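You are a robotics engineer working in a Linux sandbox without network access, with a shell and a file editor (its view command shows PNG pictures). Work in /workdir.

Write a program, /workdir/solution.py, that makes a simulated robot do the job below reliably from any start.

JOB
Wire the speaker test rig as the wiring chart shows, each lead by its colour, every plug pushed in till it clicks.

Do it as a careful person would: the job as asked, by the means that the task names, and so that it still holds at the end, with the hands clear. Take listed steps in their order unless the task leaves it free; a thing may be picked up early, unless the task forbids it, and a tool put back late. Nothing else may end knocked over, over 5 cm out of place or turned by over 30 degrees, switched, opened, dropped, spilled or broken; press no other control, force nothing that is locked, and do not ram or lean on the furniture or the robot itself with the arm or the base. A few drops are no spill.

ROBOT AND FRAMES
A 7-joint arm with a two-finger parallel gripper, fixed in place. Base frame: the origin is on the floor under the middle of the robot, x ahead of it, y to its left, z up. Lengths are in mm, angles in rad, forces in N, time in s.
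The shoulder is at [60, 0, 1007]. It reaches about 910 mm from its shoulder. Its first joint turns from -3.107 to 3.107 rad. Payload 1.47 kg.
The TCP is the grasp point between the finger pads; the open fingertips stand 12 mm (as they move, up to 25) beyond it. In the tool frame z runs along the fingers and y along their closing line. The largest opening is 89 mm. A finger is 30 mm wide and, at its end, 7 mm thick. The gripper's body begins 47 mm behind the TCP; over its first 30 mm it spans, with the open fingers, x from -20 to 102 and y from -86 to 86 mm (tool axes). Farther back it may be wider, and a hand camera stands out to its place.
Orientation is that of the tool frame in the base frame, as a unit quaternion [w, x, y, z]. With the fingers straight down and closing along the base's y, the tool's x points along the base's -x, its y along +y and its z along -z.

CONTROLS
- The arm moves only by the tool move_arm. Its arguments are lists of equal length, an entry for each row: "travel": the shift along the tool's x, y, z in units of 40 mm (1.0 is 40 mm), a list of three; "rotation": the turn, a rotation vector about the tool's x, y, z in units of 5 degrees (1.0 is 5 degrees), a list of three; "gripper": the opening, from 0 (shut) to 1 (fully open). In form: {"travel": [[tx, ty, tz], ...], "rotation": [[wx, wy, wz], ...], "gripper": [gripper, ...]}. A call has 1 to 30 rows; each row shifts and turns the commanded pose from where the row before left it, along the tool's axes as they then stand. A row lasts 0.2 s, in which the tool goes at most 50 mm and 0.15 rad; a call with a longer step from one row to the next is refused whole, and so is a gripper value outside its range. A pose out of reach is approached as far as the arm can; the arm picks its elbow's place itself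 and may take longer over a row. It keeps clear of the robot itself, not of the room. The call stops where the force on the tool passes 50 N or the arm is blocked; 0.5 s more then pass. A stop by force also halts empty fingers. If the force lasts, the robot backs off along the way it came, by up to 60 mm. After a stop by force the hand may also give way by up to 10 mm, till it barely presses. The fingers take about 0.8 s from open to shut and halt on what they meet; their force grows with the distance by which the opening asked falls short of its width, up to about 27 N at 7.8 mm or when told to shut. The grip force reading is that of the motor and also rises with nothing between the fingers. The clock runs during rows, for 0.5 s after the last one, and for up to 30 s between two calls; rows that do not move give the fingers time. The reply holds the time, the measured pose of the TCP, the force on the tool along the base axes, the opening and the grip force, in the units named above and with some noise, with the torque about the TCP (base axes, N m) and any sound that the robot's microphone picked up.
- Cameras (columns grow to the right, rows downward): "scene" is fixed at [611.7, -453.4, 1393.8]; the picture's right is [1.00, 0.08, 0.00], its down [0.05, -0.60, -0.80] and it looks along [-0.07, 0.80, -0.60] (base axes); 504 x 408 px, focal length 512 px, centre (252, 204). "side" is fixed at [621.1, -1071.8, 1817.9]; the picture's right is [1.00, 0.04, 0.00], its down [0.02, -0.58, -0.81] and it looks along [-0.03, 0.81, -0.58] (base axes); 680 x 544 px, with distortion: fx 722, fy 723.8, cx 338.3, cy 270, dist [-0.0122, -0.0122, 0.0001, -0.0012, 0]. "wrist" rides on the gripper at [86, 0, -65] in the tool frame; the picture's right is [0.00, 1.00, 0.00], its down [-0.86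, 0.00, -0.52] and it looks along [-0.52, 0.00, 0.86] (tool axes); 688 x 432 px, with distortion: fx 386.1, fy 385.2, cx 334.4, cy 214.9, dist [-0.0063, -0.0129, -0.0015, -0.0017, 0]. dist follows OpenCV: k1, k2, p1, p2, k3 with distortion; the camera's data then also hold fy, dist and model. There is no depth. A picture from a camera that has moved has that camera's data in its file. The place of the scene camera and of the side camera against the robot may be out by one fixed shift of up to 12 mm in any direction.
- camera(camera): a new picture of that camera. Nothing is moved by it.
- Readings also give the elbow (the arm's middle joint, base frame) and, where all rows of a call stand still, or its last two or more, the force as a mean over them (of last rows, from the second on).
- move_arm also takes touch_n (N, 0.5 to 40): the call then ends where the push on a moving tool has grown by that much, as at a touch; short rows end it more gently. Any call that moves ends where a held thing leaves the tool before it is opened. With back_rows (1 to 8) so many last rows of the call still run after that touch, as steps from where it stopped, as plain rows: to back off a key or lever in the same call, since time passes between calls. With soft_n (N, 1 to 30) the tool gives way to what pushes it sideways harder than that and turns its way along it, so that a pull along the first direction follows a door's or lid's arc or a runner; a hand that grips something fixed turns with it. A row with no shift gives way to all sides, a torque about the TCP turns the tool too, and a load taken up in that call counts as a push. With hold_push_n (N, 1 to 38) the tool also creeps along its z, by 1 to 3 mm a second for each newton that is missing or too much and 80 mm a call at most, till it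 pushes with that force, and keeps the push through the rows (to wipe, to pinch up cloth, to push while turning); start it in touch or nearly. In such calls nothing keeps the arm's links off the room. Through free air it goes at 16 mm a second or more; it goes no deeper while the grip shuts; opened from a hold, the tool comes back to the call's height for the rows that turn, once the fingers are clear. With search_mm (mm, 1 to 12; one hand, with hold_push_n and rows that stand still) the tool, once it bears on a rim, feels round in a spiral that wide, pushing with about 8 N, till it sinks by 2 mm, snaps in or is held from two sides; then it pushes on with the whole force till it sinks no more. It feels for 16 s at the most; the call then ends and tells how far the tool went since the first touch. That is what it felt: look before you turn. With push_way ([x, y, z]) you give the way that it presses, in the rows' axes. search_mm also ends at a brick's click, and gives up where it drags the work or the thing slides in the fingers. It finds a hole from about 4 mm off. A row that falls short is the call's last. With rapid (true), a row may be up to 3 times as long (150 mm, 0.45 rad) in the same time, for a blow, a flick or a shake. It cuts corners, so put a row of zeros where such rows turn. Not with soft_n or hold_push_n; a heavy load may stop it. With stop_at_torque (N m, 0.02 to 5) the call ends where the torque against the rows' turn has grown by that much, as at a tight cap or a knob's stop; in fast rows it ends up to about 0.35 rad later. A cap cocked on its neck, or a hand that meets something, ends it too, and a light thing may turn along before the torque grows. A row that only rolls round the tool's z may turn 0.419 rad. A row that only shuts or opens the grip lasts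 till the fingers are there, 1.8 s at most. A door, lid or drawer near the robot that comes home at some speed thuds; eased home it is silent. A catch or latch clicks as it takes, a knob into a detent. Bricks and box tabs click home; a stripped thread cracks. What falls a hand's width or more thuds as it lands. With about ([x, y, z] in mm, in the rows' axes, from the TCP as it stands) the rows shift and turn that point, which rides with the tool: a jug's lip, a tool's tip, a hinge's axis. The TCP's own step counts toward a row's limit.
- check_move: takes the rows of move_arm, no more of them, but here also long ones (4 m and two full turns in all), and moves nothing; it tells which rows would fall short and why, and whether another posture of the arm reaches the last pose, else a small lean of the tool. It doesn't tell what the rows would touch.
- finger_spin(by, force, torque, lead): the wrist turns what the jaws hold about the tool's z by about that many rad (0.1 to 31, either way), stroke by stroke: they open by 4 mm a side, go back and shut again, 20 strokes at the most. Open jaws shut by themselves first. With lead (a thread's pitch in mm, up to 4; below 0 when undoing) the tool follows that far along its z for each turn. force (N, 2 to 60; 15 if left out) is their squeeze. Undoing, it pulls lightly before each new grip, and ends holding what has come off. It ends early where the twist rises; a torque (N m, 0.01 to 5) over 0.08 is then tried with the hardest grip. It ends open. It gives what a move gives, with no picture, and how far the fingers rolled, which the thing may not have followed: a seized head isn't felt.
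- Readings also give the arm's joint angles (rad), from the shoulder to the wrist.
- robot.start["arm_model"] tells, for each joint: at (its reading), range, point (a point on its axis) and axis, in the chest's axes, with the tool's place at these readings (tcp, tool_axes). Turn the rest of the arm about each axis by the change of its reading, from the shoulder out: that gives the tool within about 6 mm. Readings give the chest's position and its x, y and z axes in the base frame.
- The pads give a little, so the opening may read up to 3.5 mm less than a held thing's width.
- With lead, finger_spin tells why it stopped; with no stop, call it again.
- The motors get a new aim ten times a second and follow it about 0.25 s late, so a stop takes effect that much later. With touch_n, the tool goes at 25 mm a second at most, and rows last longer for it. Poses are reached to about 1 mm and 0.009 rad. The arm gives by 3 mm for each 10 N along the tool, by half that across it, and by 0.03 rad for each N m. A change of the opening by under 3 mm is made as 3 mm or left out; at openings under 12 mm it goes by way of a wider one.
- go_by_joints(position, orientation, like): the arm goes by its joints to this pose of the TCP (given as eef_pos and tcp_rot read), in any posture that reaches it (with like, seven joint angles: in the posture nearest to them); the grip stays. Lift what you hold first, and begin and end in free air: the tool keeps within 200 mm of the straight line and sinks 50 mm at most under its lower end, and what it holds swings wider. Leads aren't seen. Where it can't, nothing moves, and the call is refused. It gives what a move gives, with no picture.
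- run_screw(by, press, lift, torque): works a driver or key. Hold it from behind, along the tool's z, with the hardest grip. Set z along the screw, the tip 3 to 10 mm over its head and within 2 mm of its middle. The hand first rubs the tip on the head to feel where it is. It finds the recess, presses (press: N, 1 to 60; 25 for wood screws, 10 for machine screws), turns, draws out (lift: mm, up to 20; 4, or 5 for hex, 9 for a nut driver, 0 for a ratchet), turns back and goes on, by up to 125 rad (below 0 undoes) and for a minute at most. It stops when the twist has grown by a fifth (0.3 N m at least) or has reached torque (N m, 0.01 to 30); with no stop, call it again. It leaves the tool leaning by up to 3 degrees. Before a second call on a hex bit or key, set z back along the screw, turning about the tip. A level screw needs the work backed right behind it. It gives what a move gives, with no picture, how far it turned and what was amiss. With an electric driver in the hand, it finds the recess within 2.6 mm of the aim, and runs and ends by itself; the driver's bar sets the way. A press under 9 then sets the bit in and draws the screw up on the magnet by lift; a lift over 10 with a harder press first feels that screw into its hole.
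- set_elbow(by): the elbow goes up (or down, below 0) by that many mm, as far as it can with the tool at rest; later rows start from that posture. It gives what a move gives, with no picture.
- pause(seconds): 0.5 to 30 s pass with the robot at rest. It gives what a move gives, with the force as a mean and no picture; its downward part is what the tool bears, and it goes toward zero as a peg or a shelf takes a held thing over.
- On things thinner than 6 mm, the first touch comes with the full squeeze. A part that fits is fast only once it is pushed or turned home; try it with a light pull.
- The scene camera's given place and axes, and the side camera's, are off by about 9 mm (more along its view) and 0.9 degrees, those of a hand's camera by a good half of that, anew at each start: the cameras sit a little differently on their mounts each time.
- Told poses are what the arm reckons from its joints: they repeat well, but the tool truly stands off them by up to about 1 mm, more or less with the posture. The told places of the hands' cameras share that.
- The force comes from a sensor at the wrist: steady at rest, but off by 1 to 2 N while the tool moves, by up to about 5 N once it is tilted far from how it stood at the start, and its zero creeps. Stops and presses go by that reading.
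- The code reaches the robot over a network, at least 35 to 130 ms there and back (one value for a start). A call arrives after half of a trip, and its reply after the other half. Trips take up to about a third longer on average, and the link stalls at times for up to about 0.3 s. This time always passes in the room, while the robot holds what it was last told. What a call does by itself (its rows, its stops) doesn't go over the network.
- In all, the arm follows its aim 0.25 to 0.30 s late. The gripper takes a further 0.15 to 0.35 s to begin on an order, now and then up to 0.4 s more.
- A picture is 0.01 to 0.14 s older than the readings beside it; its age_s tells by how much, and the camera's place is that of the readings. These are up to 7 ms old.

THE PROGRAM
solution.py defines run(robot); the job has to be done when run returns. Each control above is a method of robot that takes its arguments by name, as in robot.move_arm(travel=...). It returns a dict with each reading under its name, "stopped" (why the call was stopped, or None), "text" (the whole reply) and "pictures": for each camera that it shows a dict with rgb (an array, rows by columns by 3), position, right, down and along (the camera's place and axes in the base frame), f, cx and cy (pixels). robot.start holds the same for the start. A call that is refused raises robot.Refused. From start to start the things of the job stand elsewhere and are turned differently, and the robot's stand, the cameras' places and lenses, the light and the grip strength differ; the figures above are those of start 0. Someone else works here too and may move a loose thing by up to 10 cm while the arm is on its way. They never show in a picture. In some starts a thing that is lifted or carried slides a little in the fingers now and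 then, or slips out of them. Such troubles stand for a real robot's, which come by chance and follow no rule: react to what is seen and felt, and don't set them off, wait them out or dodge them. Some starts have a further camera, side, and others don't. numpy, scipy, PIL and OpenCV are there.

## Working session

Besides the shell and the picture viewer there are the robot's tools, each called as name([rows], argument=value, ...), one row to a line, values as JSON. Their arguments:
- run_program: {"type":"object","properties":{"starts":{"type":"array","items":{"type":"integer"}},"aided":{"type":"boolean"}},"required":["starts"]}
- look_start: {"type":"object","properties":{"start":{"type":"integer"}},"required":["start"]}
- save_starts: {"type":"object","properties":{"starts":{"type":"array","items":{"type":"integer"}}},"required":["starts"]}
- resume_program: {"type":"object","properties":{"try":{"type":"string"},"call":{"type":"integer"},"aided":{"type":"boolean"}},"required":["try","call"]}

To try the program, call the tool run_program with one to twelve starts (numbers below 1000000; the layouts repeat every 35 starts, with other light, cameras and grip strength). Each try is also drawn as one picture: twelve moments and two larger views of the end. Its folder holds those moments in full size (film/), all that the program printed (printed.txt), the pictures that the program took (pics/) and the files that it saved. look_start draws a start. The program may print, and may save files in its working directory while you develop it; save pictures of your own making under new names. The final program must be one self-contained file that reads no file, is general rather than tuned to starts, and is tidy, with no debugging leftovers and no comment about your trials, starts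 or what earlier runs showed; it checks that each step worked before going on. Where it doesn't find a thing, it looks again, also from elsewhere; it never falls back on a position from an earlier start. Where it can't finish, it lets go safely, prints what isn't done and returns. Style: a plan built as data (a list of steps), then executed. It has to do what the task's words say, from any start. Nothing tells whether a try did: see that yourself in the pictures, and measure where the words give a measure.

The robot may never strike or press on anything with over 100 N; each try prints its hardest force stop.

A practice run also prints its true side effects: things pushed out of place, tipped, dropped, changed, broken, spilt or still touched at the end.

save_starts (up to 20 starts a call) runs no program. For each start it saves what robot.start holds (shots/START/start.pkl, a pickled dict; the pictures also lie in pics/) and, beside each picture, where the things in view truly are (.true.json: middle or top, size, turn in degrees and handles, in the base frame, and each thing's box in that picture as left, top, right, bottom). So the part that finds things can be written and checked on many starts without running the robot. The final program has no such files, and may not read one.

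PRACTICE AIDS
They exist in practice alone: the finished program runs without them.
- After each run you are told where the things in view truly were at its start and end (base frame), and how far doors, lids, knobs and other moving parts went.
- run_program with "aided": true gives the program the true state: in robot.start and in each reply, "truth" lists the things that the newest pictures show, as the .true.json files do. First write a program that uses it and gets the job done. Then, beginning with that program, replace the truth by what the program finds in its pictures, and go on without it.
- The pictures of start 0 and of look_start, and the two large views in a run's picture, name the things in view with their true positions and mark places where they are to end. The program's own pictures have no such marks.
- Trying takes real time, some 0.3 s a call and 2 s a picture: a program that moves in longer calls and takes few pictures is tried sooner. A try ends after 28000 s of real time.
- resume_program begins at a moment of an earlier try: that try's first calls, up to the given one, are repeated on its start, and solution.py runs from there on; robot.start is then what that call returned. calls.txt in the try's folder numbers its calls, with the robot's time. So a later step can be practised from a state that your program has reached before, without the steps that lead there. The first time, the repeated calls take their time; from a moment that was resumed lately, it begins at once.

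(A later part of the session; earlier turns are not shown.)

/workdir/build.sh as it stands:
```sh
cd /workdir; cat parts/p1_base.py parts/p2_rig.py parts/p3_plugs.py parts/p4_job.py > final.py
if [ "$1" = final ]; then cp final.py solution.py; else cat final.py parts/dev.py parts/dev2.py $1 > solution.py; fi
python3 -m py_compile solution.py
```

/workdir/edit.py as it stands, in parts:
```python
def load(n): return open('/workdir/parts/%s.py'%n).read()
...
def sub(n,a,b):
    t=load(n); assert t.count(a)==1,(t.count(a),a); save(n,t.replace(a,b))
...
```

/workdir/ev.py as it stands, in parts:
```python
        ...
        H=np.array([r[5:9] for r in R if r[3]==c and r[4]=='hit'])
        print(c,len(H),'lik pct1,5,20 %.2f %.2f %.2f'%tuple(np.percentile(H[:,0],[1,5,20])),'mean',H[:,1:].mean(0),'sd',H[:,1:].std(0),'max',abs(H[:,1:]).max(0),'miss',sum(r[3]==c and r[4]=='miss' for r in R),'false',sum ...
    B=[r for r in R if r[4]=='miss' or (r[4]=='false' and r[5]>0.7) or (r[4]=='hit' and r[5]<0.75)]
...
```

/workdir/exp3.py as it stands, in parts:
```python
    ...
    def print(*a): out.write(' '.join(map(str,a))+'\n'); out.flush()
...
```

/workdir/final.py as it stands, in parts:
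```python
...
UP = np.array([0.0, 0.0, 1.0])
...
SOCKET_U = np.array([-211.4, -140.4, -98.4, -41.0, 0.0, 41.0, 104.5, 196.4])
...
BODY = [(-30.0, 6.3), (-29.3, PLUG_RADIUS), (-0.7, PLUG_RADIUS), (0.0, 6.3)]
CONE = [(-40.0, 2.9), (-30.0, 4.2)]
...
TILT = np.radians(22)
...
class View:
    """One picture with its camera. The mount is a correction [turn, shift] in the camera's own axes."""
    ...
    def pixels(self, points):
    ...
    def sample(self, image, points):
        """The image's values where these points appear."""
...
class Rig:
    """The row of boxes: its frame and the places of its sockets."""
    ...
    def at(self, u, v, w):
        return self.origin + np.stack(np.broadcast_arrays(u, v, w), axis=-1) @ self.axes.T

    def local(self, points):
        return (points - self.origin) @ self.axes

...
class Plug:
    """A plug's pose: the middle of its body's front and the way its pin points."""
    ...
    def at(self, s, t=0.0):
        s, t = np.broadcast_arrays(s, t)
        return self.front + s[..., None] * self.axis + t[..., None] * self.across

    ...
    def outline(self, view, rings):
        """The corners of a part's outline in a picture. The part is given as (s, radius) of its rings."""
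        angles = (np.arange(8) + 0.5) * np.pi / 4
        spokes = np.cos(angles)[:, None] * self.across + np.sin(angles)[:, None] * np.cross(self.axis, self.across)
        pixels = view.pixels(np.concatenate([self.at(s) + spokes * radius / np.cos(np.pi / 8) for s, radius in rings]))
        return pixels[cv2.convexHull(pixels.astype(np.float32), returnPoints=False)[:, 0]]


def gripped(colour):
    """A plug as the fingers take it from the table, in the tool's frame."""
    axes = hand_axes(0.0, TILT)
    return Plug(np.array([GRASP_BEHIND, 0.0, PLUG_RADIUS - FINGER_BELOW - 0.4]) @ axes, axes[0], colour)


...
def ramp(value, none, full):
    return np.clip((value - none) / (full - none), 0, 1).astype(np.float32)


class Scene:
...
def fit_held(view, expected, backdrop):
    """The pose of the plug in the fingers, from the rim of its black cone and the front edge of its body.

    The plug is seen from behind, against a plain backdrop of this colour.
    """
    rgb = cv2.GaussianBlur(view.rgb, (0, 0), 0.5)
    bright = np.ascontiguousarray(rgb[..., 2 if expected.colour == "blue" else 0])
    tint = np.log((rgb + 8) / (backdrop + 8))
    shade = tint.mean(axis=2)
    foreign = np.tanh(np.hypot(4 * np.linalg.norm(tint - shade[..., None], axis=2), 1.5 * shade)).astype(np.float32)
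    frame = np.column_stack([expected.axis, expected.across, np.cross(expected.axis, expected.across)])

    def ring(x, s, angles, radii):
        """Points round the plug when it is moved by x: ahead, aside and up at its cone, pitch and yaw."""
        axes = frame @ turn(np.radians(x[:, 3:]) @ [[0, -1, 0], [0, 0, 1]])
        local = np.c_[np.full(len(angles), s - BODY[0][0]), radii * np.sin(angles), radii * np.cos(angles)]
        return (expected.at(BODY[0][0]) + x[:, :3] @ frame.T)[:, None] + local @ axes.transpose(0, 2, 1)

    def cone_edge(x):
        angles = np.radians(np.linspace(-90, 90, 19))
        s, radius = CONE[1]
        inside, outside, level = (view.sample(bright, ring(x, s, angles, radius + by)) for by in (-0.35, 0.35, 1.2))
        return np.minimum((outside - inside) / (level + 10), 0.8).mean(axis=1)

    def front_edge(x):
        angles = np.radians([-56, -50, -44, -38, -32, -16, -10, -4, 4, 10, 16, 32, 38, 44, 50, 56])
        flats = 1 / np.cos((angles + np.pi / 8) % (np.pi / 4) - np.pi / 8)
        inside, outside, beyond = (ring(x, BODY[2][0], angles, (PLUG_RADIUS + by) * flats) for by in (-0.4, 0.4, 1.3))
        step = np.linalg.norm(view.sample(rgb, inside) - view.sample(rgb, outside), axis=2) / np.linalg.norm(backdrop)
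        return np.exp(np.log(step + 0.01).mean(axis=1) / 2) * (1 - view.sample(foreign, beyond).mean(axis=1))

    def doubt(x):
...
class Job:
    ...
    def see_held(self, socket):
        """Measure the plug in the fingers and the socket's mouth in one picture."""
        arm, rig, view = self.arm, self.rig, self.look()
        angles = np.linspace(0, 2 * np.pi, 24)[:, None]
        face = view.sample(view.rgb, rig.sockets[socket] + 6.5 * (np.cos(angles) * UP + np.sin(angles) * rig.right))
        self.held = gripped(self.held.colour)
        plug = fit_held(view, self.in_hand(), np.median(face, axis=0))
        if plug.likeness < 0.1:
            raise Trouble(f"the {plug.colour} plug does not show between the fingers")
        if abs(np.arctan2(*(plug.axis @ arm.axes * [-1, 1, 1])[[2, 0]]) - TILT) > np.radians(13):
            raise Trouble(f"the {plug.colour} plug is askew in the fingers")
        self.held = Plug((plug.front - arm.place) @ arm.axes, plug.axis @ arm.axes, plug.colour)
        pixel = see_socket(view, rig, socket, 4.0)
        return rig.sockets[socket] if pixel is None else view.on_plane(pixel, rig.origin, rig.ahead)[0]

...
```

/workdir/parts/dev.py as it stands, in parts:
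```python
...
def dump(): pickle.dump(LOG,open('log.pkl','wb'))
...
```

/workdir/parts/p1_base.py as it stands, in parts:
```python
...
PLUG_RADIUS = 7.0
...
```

View /workdir/tmp/a.png

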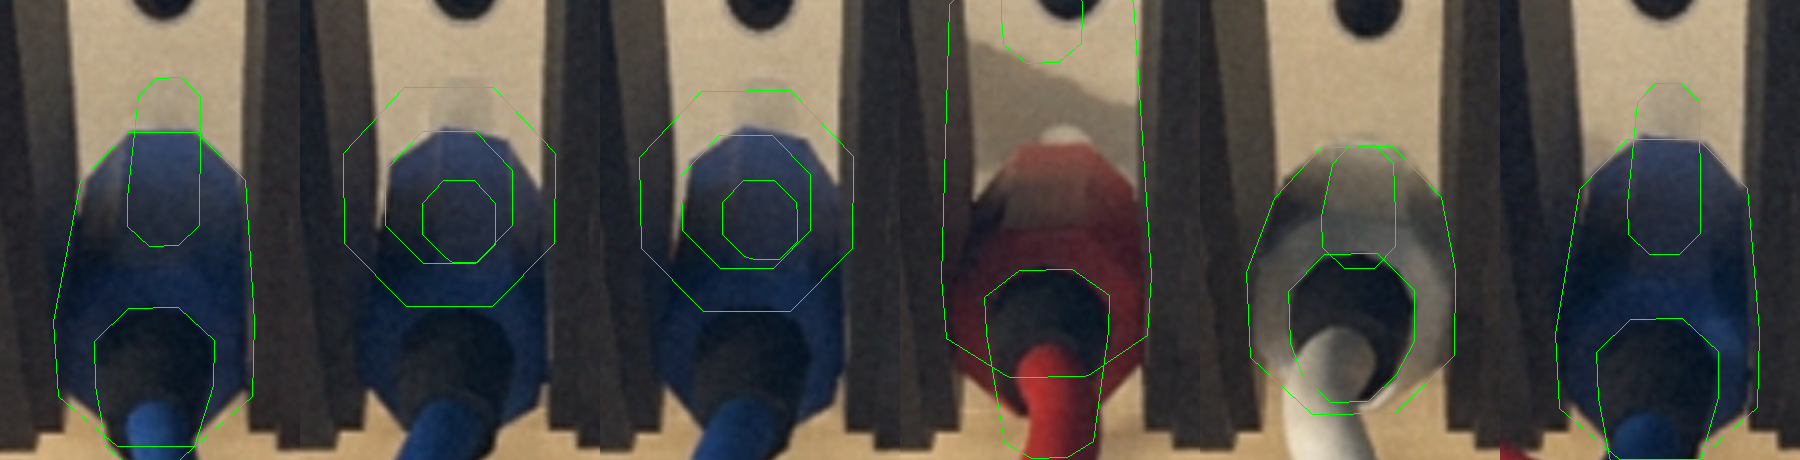

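```bash
cd /workdir; cat t19.py; ls -la tmp/*.pkl; ls runs | cut -c1-3 | uniq -c; nproc; cat parts/dev2.py | head -40
```

```text
import sys,pickle,glob,numpy as np,cv2,os
from multiprocessing import Pool
from final import *
np.set_printoptions(suppress=True,precision=2,linewidth=200)
def one(run):
    if not os.path.exists(run+'/held2.pkl'):
        pickle.dump([l for l in pickle.load(open(run+'/log.pkl','rb')) if l['tag']=='look' and l['who']=='see_held'],open(run+'/held2.pkl','wb'))
    R=[]
    for l in pickle.load(open(run+'/held2.pkl','rb')):
        rig=Rig(*l['rig']); view=View(l['pic'],l['mount']); k=np.argmin(np.abs(SOCKET_U-rig.local(l['place'])[0]))
        angles = np.linspace(0, 2 * np.pi, 24)[:, None]
        face = view.sample(view.rgb, rig.sockets[k] + 6.5 * (np.cos(angles) * UP + np.sin(angles) * rig.right))
        g=gripped(l['held'][2]); e=Plug(l['place']+l['axes']@g.front,l['axes']@g.axis,g.colour)
        p=fit_held(view,e,np.median(face,axis=0))
        R.append((run[5:]+':%d'%l['call'],g.colour,p.likeness,(p.at(30)-e.at(30))@rig.axes))
    return R
if __name__=='__main__':
    R=sum(Pool(4).map(one,sorted(glob.glob('runs/02[25]*')+glob.glob('runs/019*'))),[])
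    pickle.dump(R,open(sys.argv[1],'wb'))
    for c in('red','blue','yellow','white'): print(c,np.percentile([r[2] for r in R if r[1]==c],[0,5,50]),sum(r[1]==c for r in R))
    if len(sys.argv)>2:
        for a,b in zip(pickle.load(open(sys.argv[2],'rb')),R):
            if np.abs(a[3]-b[3])[[0,2]].max()>0.9: print(a[0],a[1],round(a[2],2),round(b[2],2),a[3],b[3])
-rw-r--r-- 1 agent agent 102887143 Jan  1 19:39 tmp/D.pkl
-rw-r--r-- 1 agent agent     30283 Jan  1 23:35 tmp/h0.pkl
-rw-r--r-- 1 agent agent     30283 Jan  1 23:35 tmp/h1.pkl
-rw-r--r-- 1 agent agent       671 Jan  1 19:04 tmp/mounts.pkl
      1 002
      1 004
      1 005
      6 006
      1 007
      4 008
      2 009
      1 010
      1 011
      1 012
      1 013
      1 014
      2 015
      4 016
      2 017
      8 018
      8 019
      1 020
      1 021
     12 022
      1 023
     12 024
     12 025
      8 026
      8 027
     12 028
      2 029
      1 030
     12 031
2
def after_held(s,r,k):
    p=s.in_hand(); t=min(s.truth,key=lambda q:np.linalg.norm(q.front-p.front),default=None)
    n=Plug(np.array([-(GRASP_BEHIND*np.cos(TILT)-21.8*np.sin(TILT)),0,GRASP_BEHIND*np.sin(TILT)+21.8*np.cos(TILT)]),np.array([-np.cos(TILT),0,np.sin(TILT)]))
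    say('  held tip-nom',s.arm.axes@(s.held.at(30)-n.at(30))@s.rig.axes,'p%.0f'%np.degrees(np.arcsin(s.held.axis[2])-TILT),*(['tip-true',(p.at(30)-t.at(30))@s.rig.axes,'dp%.1f'%np.degrees(p.axis[2]-t.axis[2])] if t else []),'sock',(r-s.rig.sockets[k])@s.rig.axes)
trace('see_held',after_held)
for n in ('clear_away','move_lead','plug_first','plug_in','push_from_behind','push_by_flats','free_hand','draw_out'): trace(n)
trace('comb',lambda s,r,p:say('  ! combed',r,s.rig.local(s.arm.place),s.arm.force()))
_so=Scene.sticks_out
def so(s,k,c):
    r=_so(s,k,c); say('inspect',k,c,r and round(r,1)); return r
Scene.sticks_out=so
trace('calibrate',lambda s,r:say('calibrated',s.rig.origin,np.degrees(s.rig.heading).round(1),s.mount*[100,100,100,1,1,1]))
trace('survey',lambda s,r,c:say('  found',*[show(s.rig,p)+'%.2f n%d%s'%(p.likeness,len(p.cable),' FREE%d'%p.burden if p.burden else '') for p in r.values()],'| true',*[show(s.rig,p) for p in s.truth if p.colour==c and p.front[2]<765]))
trace('take',lambda s,r,p,g:say('  took at',s.rig.local(s.arm.place),s.arm.reply['opening'],s.arm.reply['gripper_force'],'side',s.arm.side))
def after_push(s,r,rest,*a):
    M=[]
    for l in LOG[::-1]:
        if l['who']!='push_home': M.append(l); break
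        M.append(l)
    M=M[::-1]
    say('  pushed',r[0],s.rig.local(s.arm.place),'gave',(M[-1]['at']-M[0]['at'])[[0,2]],[int(round(-(l['force']-rest@s.rig.axes)[1])) for l in M[-10:]])
trace('push_home',after_push)
_loose=Job.loose
def loose(self,scene,colour):
    r=_loose(self,scene,colour)
    if sys._getframe(1).f_code.co_name=='check_landing': say('  landed',*[show(self.rig,p)+'%.2f'%p.likeness for p in r])
    return r
Job.loose=loose
trace('check_landing',lambda *a:None)
PLAN=[(getattr(Job,f.__name__),*a) for f,*a in PLAN]
_cal=calibrate
def calibrate(s,r):
    x=_cal(s,r); say('  sightings',[len(k[1]) for k in s],'miss %.2f'%x[2]); return x
```

```bash
cd /workdir; cat > mkheld.py <<'E'
import pickle,glob,os,numpy as np
from final import *
D=[]
for run in sorted(glob.glob('runs/0*')):
    if run[5:8]<'016' or not os.path.exists(run+'/log.pkl'): continue
    try:
        if not os.path.exists(run+'/held2.pkl'):
            pickle.dump([l for l in pickle.load(open(run+'/log.pkl','rb')) if l['tag']=='look' and l['who']=='see_held'],open(run+'/held2.pkl','wb'))
        for l in pickle.load(open(run+'/held2.pkl','rb')):
            rig=Rig(*l['rig']); view=View(l['pic'],l['mount']); k=np.argmin(np.abs(SOCKET_U-rig.local(l['place'])[0]))
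            angles = np.linspace(0, 2 * np.pi, 24)[:, None]
            face = view.sample(view.rgb, rig.sockets[k] + 6.5 * (np.cos(angles) * UP + np.sin(angles) * rig.right))
            D.append(dict(name=run[5:]+':%d'%l['call'],pic=l['pic'],mount=l['mount'],rig=l['rig'],place=l['place'],axes=l['axes'],colour=l['held'][2],back=np.median(face,axis=0),truth=l['truth']))
    except Exception as e: print(run,e)
print(len(D),sum(bool(d['truth']) for d in D))
pickle.dump(D,open('tmp/H.pkl','wb'))
E
python3 mkheld.py; ls -la tmp/H.pkl; free -g; cat parts/p2_rig.py | head -60
```

```text
764 131
-rw-r--r-- 1 agent agent 682122836 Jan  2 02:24 tmp/H.pkl
               total        used        free      shared  buff/cache   available
Mem:               3           0           1           0           2           3
Swap:              0           0           0


class View:
    """One picture with its camera. The mount is a correction [turn, shift] in the camera's own axes."""

    def __init__(self, picture, mount=np.zeros(6)):
        self.rgb = np.asarray(picture["rgb"], np.float32)
        self.gray = self.rgb.mean(axis=2)
        self.told_place = np.array(picture["position"], float)
        left, _, right = np.linalg.svd(np.column_stack([picture["right"], picture["down"], picture["along"]]))
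        self.told_axes = left @ right
        self.focal = np.array([picture["f"], picture.get("fy", picture["f"])], float)
        self.centre = np.array([picture["cx"], picture["cy"]], float)
        self.distortion = np.array(picture.get("dist", np.zeros(5)), float)
        self.set_mount(mount)

    def set_mount(self, mount):
        self.place = self.told_place + self.told_axes @ mount[3:]
        self.axes = self.told_axes @ turn(mount[:3])

    def pixels(self, points):
        local = (np.asarray(points) - self.place) @ self.axes
        depth = np.maximum(local[..., 2], 1e-3)
        x, y = np.clip(local[..., 0] / depth, -1.6, 1.6), np.clip(local[..., 1] / depth, -1.2, 1.2)
        k1, k2, p1, p2, k3 = self.distortion
        r2 = x * x + y * y
        gain = 1 + r2 * (k1 + r2 * (k2 + r2 * k3))
        bent = np.stack([x * gain + 2 * p1 * x * y + p2 * (r2 + 2 * x * x),
                         y * gain + 2 * p2 * x * y + p1 * (r2 + 2 * y * y)], axis=-1)
        return bent * self.focal + self.centre

    def rays(self, pixels):
        matrix = np.array([[self.focal[0], 0, self.centre[0]], [0, self.focal[1], self.centre[1]], [0, 0, 1]])
        flat = cv2.undistortPoints(np.asarray(pixels, float).reshape(-1, 1, 2), matrix, self.distortion)[:, 0]
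        return unit(np.c_[flat, np.ones(len(flat))] @ self.axes.T)

    def on_plane(self, pixels, point, normal):
        rays = self.rays(pixels)
        return self.place + rays * ((point - self.place) @ normal / (rays @ normal))[:, None]

    def shows(self, points, margin=2):
        at = self.pixels(points)
        return np.all((at >= margin) & (at < np.array(self.gray.shape[::-1]) - margin), axis=-1)

    def sample(self, image, points):
        """The image's values where these points appear."""
        at = self.pixels(points).astype(np.float32)
        flat = at.reshape(-1, 2)
        width = min(len(flat), 4096)
        grid = np.resize(flat, (-(-len(flat) // width), width, 2))
        values = cv2.remap(image, grid, None, cv2.INTER_LINEAR, borderMode=cv2.BORDER_REPLICATE)
        return values.reshape(-1, *image.shape[2:])[:len(flat)].reshape(at.shape[:-1] + image.shape[2:])


class Rig:
    """The row of boxes: its frame and the places of its sockets."""

    def __init__(self, origin, heading):
        self.origin, self.heading = np.array(origin, float), heading
        self.ahead = direction(heading)
```

```bash
cd /workdir; cat > crop.py <<'E'
import pickle,numpy as np
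from final import *
D=pickle.load(open('tmp/H.pkl','rb'))
for d in D:
    v=View(d['pic'],d['mount']); g=gripped(d['colour']); c=v.pixels(d['place']+d['axes']@g.at(-15)).astype(int)
    x0,y0=c[0]-70,max(0,c[1]-110); p=dict(d['pic']); p['rgb']=np.array(p['rgb'][y0:y0+240,x0:x0+140]); p['cx']-=x0; p['cy']-=y0; d['pic']=p
pickle.dump(D,open('tmp/H.pkl','wb'))
E
python3 crop.py; cat > h1.py <<'E'
import sys,pickle,numpy as np,cv2
from multiprocessing import Pool
from final import *
np.set_printoptions(suppress=True,precision=2,linewidth=200)
D=pickle.load(open('tmp/H.pkl','rb'))
def setup(d):
    g=gripped(d['colour']); return View(d['pic'],d['mount']),Plug(d['place']+d['axes']@g.front,d['axes']@g.axis,g.colour),Rig(*d['rig'])
def one(i):
    d=D[i]; view,e,rig=setup(d)
    p=fit_held(view,e,d['back'])
    return dict(name=d['name'],colour=d['colour'],like=p.likeness,front=p.front,axis=p.axis,tip=(p.at(30)-e.at(30))@rig.axes,cone=(p.at(-30)-e.at(-30))@rig.axes,pitch=np.degrees(np.arcsin(p.axis[2])-np.arcsin(e.axis[2])))
def tile(i,rs,S=3):
    d=D[i]; view,e,rig=setup(d)
    im=np.ascontiguousarray(d['pic']['rgb'][...,::-1]); im=np.clip(im*(200./np.percentile(im,97)),0,255).astype(np.uint8)
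    im=cv2.resize(im,None,fx=S,fy=S,interpolation=cv2.INTER_CUBIC)
    for r,col in zip(rs,[(0,255,0),(255,0,255)]):
        p=Plug(r['front'],r['axis'])
        for part in(BODY,CONE): cv2.polylines(im,[np.round((p.outline(view,part)+.5)*S-.5).astype(np.int32)],True,col,1)
    c=(view.pixels(e.at(-15))*S).astype(int); t=np.ascontiguousarray(im[c[1]-50*S:c[1]+60*S,c[0]-32*S:c[0]+32*S][::-1,::-1])
    cv2.putText(t,'%d %s'%(i,d['name'].replace('_start',' ')),(2,12),0,0.4,(0,255,255),1); cv2.putText(t,' '.join('%.0f'%r['pitch'] for r in rs),(2,26),0,0.4,(0,255,255),1)
    return t
def sheet(T,n=9):
    T=T+[T[0]*0]*(-len(T)%n); cv2.imwrite('tmp/a.png',np.vstack([np.hstack(T[i:i+n]) for i in range(0,len(T),n)]))
if __name__=='__main__':
    R=Pool(2).map(one,range(len(D)),chunksize=8)
    pickle.dump(R,open(sys.argv[1],'wb'))
    for c in('red','blue','yellow','white'): print(c,np.percentile([r['like'] for r in R if r['colour']==c],[0,5,50]),np.percentile([r['pitch'] for r in R if r['colour']==c],[0,2,10,50,90,98,100]))
    if len(sys.argv)>2:
        O=pickle.load(open(sys.argv[2],'rb'))
        I=[i for i,(a,b) in enumerate(zip(O,R)) if np.abs(a['tip']-b['tip'])[[0,2]].max()>0.9]
        for i in I: print(i,R[i]['name'],R[i]['colour'],'%.2f %.2f'%(O[i]['like'],R[i]['like']),O[i]['tip'],R[i]['tip'],'%.0f %.0f'%(O[i]['pitch'],R[i]['pitch']))
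        if I: sheet([tile(i,[R[i],O[i]]) for i in I[:36]])
    else:
        I=[i for i,r in enumerate(R) if abs(r['pitch'])>4 or abs(r['cone'][2]+2.7)>2.5]
        print(len(I)); sheet([tile(i,[R[i]]) for i in I[:36]])
E
export OMP_NUM_THREADS=1 OPENBLAS_NUM_THREADS=1; time python3 h1.py tmp/r0.pkl
```

```text
red [0.21 0.3  0.37] [-14.75  -9.2   -4.87  -0.25   0.5    4.89  23.  ]
blue [0.21 0.23 0.28] [-23.13 -22.92  -1.17  -0.31   0.34   3.04   4.  ]
yellow [0.21 0.31 0.38] [-21.62  -9.74  -0.49   0.25   0.75   5.29   8.  ]
white [0.09 0.26 0.44] [-10.25  -9.69  -8.75  -3.25   0.87  12.    24.62]
184
real	1m21.075s
user	1m52.576s
sys	0m45.478s
```

```bash
cd /workdir; cat > h2.py <<'E'
from h1 import *
R=pickle.load(open(sys.argv[1],'rb'))
I=[i for i,r in enumerate(R) if eval(sys.argv[2])]
k=int(sys.argv[3]) if len(sys.argv)>3 else 0
print(len(I)); sheet([tile(i,[R[i]]) for i in I[k*36:k*36+36]])
E
python3 h2.py tmp/r0.pkl "abs(r['pitch'])>9.6 or abs(r['cone'][2]+2.7)>5.5 or r['like']<0.2 or r['pitch']>6"
```

```text
48
```

View /workdir/tmp/a.png

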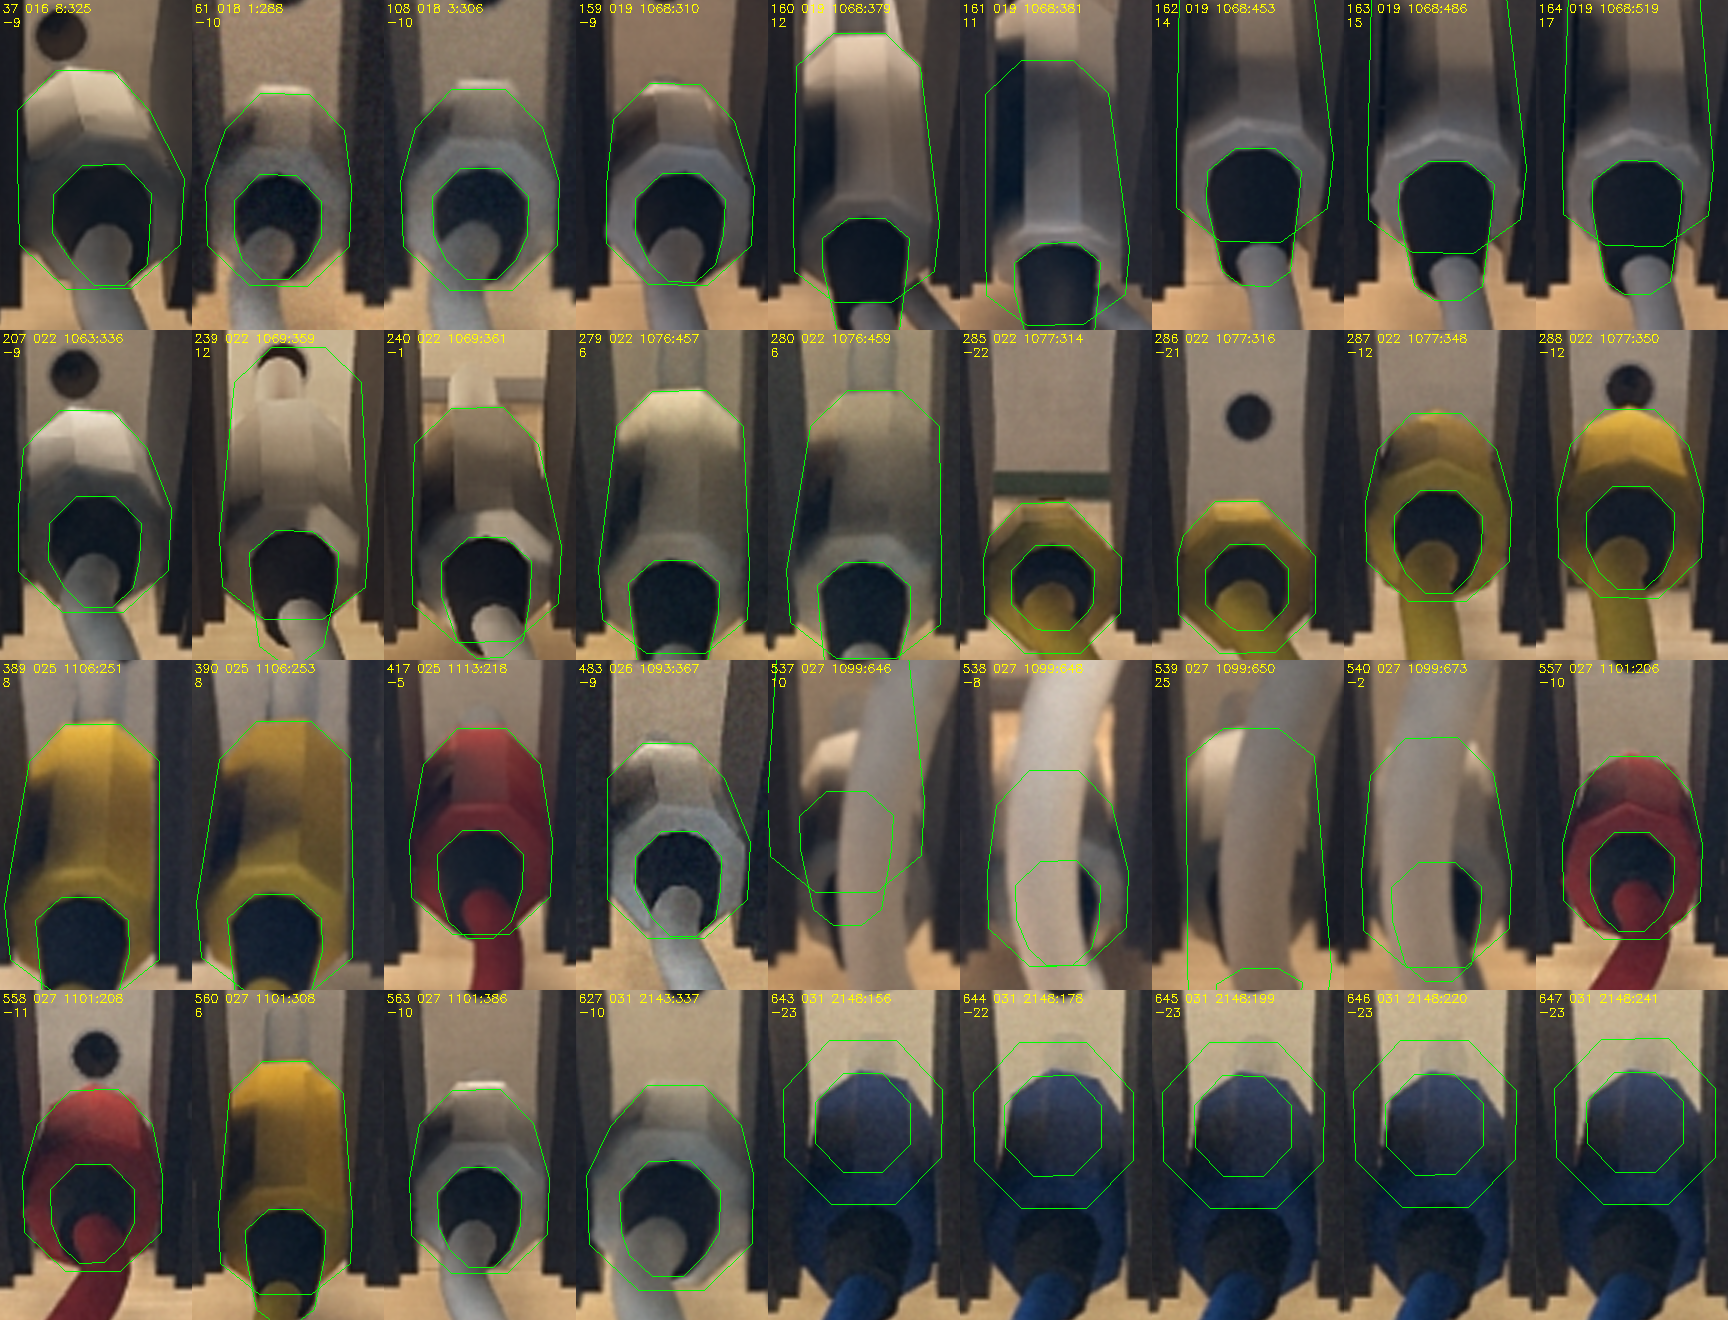

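```bash
cd /workdir; sed -i 's/c\[1\]-50\*S:c\[1\]+60\*S/c[1]-50*S:c[1]+HI*S/; s/^def setup/HI=60\ndef setup/' h1.py; python3 - <<'E'
import h1,pickle
h1.HI=100
R=pickle.load(open('tmp/r0.pkl','rb'))
I=[i for i,r in enumerate(R) if abs(r['pitch'])>9.6 or abs(r['cone'][2]+2.7)>5.5 or r['like']<0.2 or r['pitch']>6][36:]
h1.sheet([h1.tile(i,[R[i]]) for i in I+[162,163,164,239]])
E
```

```text
(no output)
```

View /workdir/tmp/a.png

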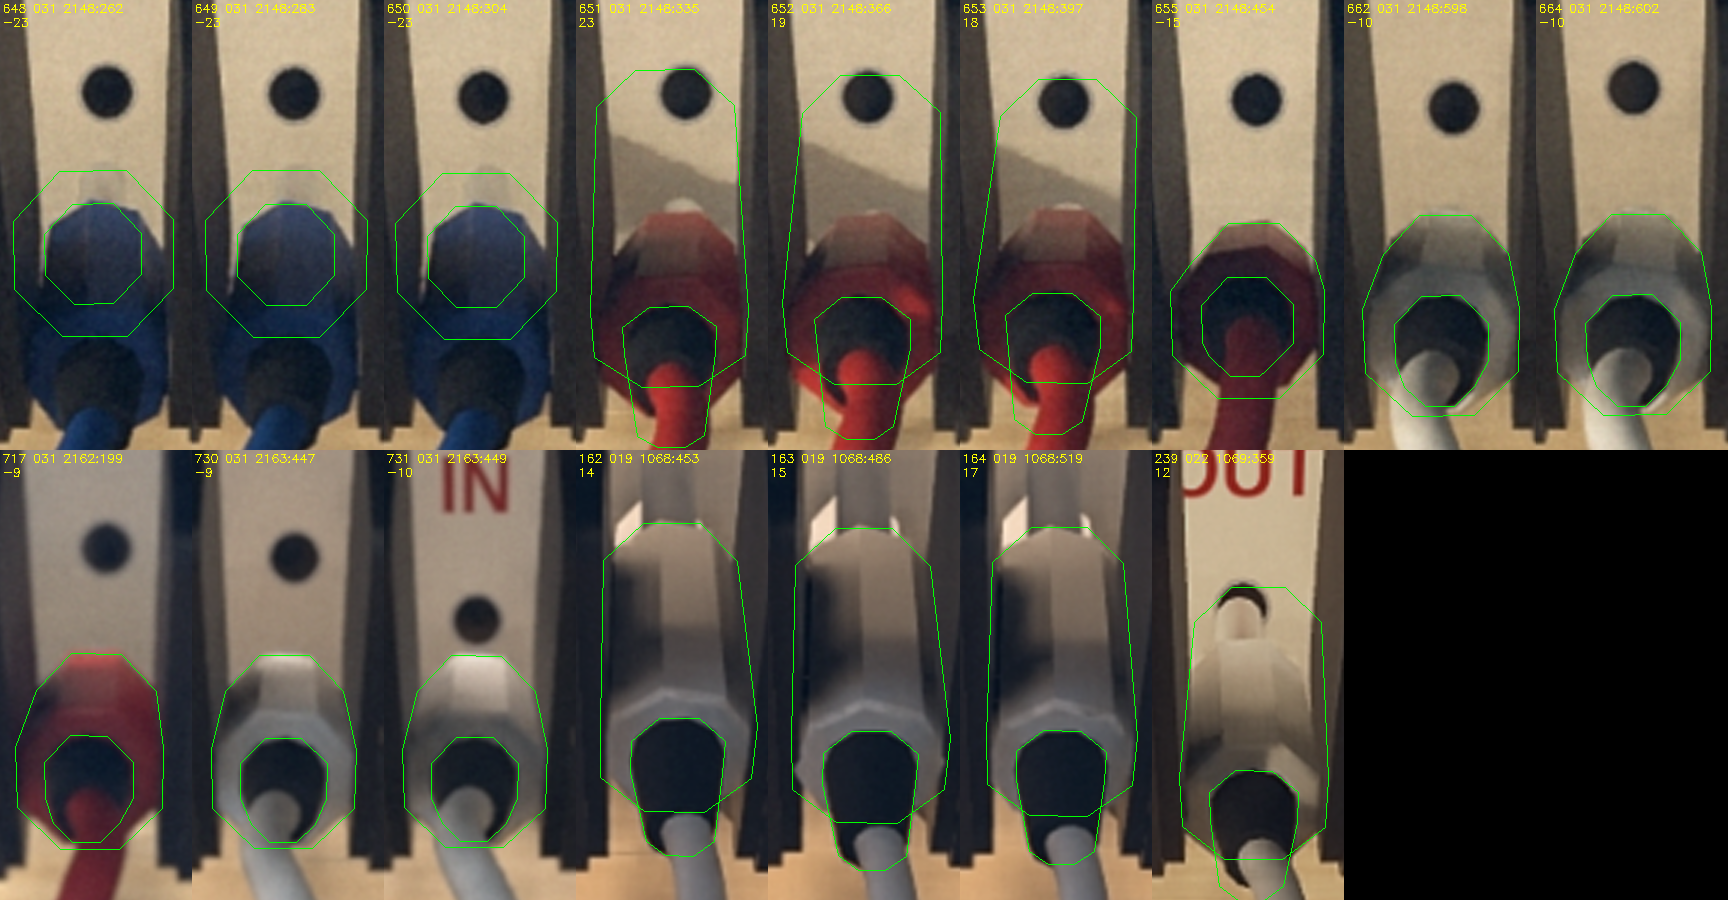

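```bash
cd /workdir; cp -r parts parts_v6; cat edit.py; python3 - <<'E'
from edit import *
sub('p3_plugs','''    bright = np.ascontiguousarray(rgb[..., 2 if expected.colour == "blue" else 0])
    tint = np.log((rgb + 8) / (backdrop + 8))
    shade = tint.mean(axis=2)
    foreign = np.tanh(np.hypot(4 * np.linalg.norm(tint - shade[..., None], axis=2), 1.5 * shade)).astype(np.float32)
''','''    channel = 2 if expected.colour == "blue" else 0
    bright = np.ascontiguousarray(rgb[..., channel])
    lit = ramp(bright / backdrop[channel], 0.15, 0.35)
    tint = np.log((rgb + 8) / (backdrop + 8))
    shade = tint.mean(axis=2)
    hue = np.linalg.norm(tint - shade[..., None], axis=2)
    foreign = np.tanh(np.hypot(4 * hue, shade * (1.5 if expected.colour == "white" else 0.5))).astype(np.float32)
''')
sub('p3_plugs','''        inside, outside, level = (view.sample(bright, ring(x, s, angles, radius + by)) for by in (-0.35, 0.35, 1.2))
        return np.minimum((outside - inside) / (level + 10), 0.8).mean(axis=1)
''','''        rings = [ring(x, s, angles, radius + by) for by in (-0.35, 0.35, 1.2)]
        inside, outside, level = (view.sample(bright, points) for points in rings)
        step = np.minimum((outside - inside) / (level + 10), 0.8)
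        return step.mean(axis=1) * (0.4 + 0.6 * view.sample(foreign, rings[2]).mean(axis=1))
''')
sub('p3_plugs','''        return np.exp(np.log(step + 0.01).mean(axis=1) / 2) * (1 - view.sample(foreign, beyond).mean(axis=1))
''','''        step *= view.sample(lit, within)
        return np.exp(np.log(step + 0.01).mean(axis=1) / 2) * (1 - view.sample(foreign, beyond).mean(axis=1))
''')
sub('p3_plugs','''        inside, outside, beyond = (ring(x, BODY[2][0], angles, (PLUG_RADIUS + by) * flats) for by in (-0.4, 0.4, 1.3))
''','''        within, inside, outside, beyond = (ring(x, BODY[2][0], angles, (PLUG_RADIUS + by) * flats)
                                           for by in (-1.0, -0.4, 0.4, 1.3))
''')
E
sh build.sh; export OMP_NUM_THREADS=1 OPENBLAS_NUM_THREADS=1; time python3 h1.py tmp/r1.pkl tmp/r0.pkl
```

```text
def load(n): return open('/workdir/parts/%s.py'%n).read()
def save(n,t): open('/workdir/parts/%s.py'%n,'w').write(t)
def sub(n,a,b):
    t=load(n); assert t.count(a)==1,(t.count(a),a); save(n,t.replace(a,b))
def rep(name,new,n='p4_job'):
    j=load(n); a=j.index('    def %s('%name)
    b=min([k for k in (j.find('\n    def ',a+5),j.find('\n\n\n',a)+1) if k>0]+[len(j)])
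    save(n,j[:a]+(new.strip('\n')+'\n'+j[b:] if new.strip() else j[b+1:]))
red [0.28 0.35 0.41] [-14.5   -9.94  -5.87  -0.37   0.35   2.63   5.  ]
blue [0.21 0.23 0.27] [-5.5  -1.92 -0.75 -0.25  0.25  3.04  4.  ]
yellow [0.31 0.36 0.43] [-21.62  -9.74  -0.5    0.     0.62   4.55   7.62]
white [0.07 0.25 0.43] [-10.25  -9.69  -8.75  -4.37   0.87  12.12  24.62]
24 016_start5:290 white 0.27 0.28 [-0.15 -0.76 -9.13] [-0.31  0.41 -7.31] -9 -7
161 019_start1068:381 white 0.21 0.16 [-1.41  0.93  7.31] [0.26 0.58 6.36] 11 10
239 022_start1069:359 white 0.28 0.25 [ 2.47  0.47 11.46] [-0.38  2.51 -1.24] 12 -0
537 027_start1099:646 white 0.10 0.07 [-1.95 -0.8  17.12] [-2.36 -1.11 19.  ] 10 12
538 027_start1099:648 white 0.13 0.08 [  0.74   3.5  -12.51] [  0.3    0.44 -10.96] -8 -9
643 031_start2148:156 blue 0.28 0.27 [  0.61  -1.97 -14.37] [ 0.47  2.5  -2.85] -23 0
644 031_start2148:178 blue 0.28 0.27 [  0.91  -3.08 -13.57] [ 0.6   1.88 -2.74] -22 -0
645 031_start2148:199 blue 0.29 0.28 [  0.71  -3.61 -13.94] [ 0.4   2.11 -3.05] -23 -0
646 031_start2148:220 blue 0.29 0.27 [  0.22  -4.15 -13.84] [-0.13  0.61 -2.93] -23 -1
647 031_start2148:241 blue 0.28 0.27 [  0.82  -3.4  -14.05] [ 0.9   2.24 -2.99] -23 -0
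648 031_start2148:262 blue 0.30 0.26 [  0.4   -2.89 -13.96] [ 0.17  1.   -2.35] -23 -0
649 031_start2148:283 blue 0.29 0.28 [  0.55  -3.81 -13.98] [ 0.5   2.49 -3.15] -23 -0
650 031_start2148:304 blue 0.30 0.28 [  0.38  -4.08 -14.21] [ 0.3   2.   -3.19] -23 -0
651 031_start2148:335 red 0.29 0.32 [-1.32 -4.11 25.1 ] [ 0.71 -0.6  -7.5 ] 23 -8
652 031_start2148:366 red 0.24 0.28 [ 1.52 -3.78 22.52] [ 0.82 -0.67 -8.9 ] 19 -10
653 031_start2148:397 red 0.26 0.29 [ 2.56 -2.82 21.18] [ 0.71 -0.62 -8.19] 18 -10
663 031_start2148:600 white 0.29 0.23 [-1.81 -0.06  2.3 ] [ 0.34  1.21 -7.53] 0 -9
760 031_start2197:346 yellow 0.31 0.37 [-0.77 -0.34 -6.89] [-1.92 -0.55 -6.58] -8 -7
real	1m29.355s
user	2m11.578s
sys	0m41.414s
```

View /workdir/tmp/a.png

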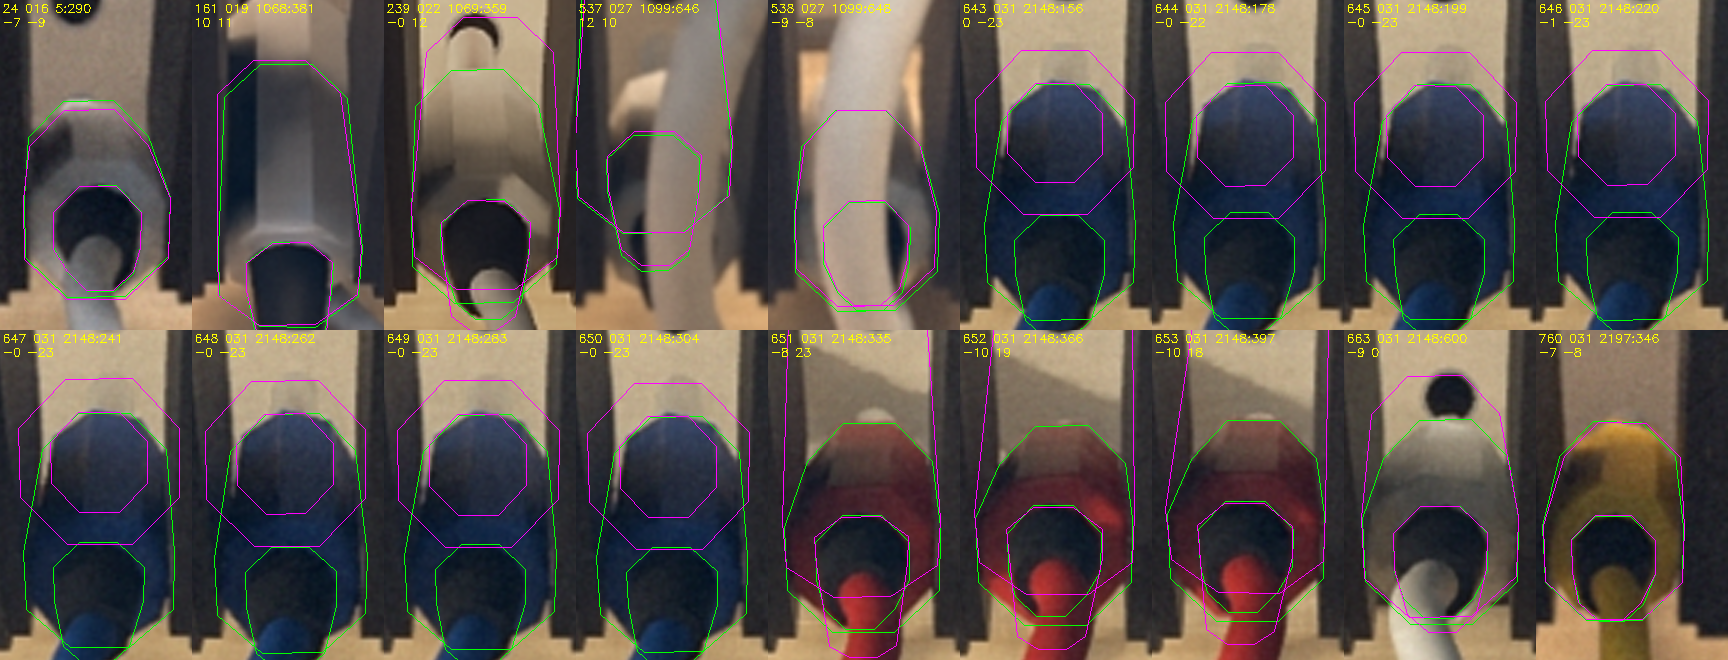

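```bash
cd /workdir; python3 - <<'E'
from edit import *
sub('p4_job','''        if abs(np.arctan2(*(plug.axis @ arm.axes * [-1, 1, 1])[[2, 0]]) - TILT) > np.radians(13):
''','''        droop = np.degrees(np.arctan2(*(plug.axis @ arm.axes * [-1, 1, 1])[[2, 0]]) - TILT)
        if not -13 < droop < 13 + 3 * min(self.setbacks, 3):
''')
E
sh build.sh; awk 'length>120' final.py; cat sm.sh; cat t21.py
```

```text
for d in /workdir/runs/$1*; do echo "== ${d##*_} filled $(tail -n 30 $d/log.txt | grep 'end;' | grep -o ':' | wc -l)"; grep -E '!|TROUBLE in (take|survey|see_held|push|check)|FREE|False|behind|flats |recover|draw_out' $d/log.txt | cut -c1-${2:-140} | head -${3:-14}; grep 'took' $d/log.txt | tr -d '[]' | awk '$5>30.6{print "   high",$0}'; done
import pickle,glob,sys,numpy as np
for f in sorted(sum([glob.glob('runs/%s*/log.pkl'%a) for a in sys.argv[1:]],[])):
    M=[l for l in pickle.load(open(f,'rb')) if l['tag']=='move']
    snaps=[int(round(l['at'][0])) for l in M if 'snap' in (l['heard'] or '')]
    other=[(l['who'],l['call'],l['heard']) for l in M if l['heard'] and l['heard']!='snap']
    big=max(M,key=lambda l:np.linalg.norm(l['force'])); free=max([l for l in M if l['who'] not in('push_home','enter','push_from_behind','push_by_flats')],key=lambda l:np.linalg.norm(l['force']))
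    print(f.split('/')[1],len(snaps),other,'max %.0f'%np.linalg.norm(big['force']),big['who'],'| else %.0f'%np.linalg.norm(free['force']),free['who'],free['call'])
```

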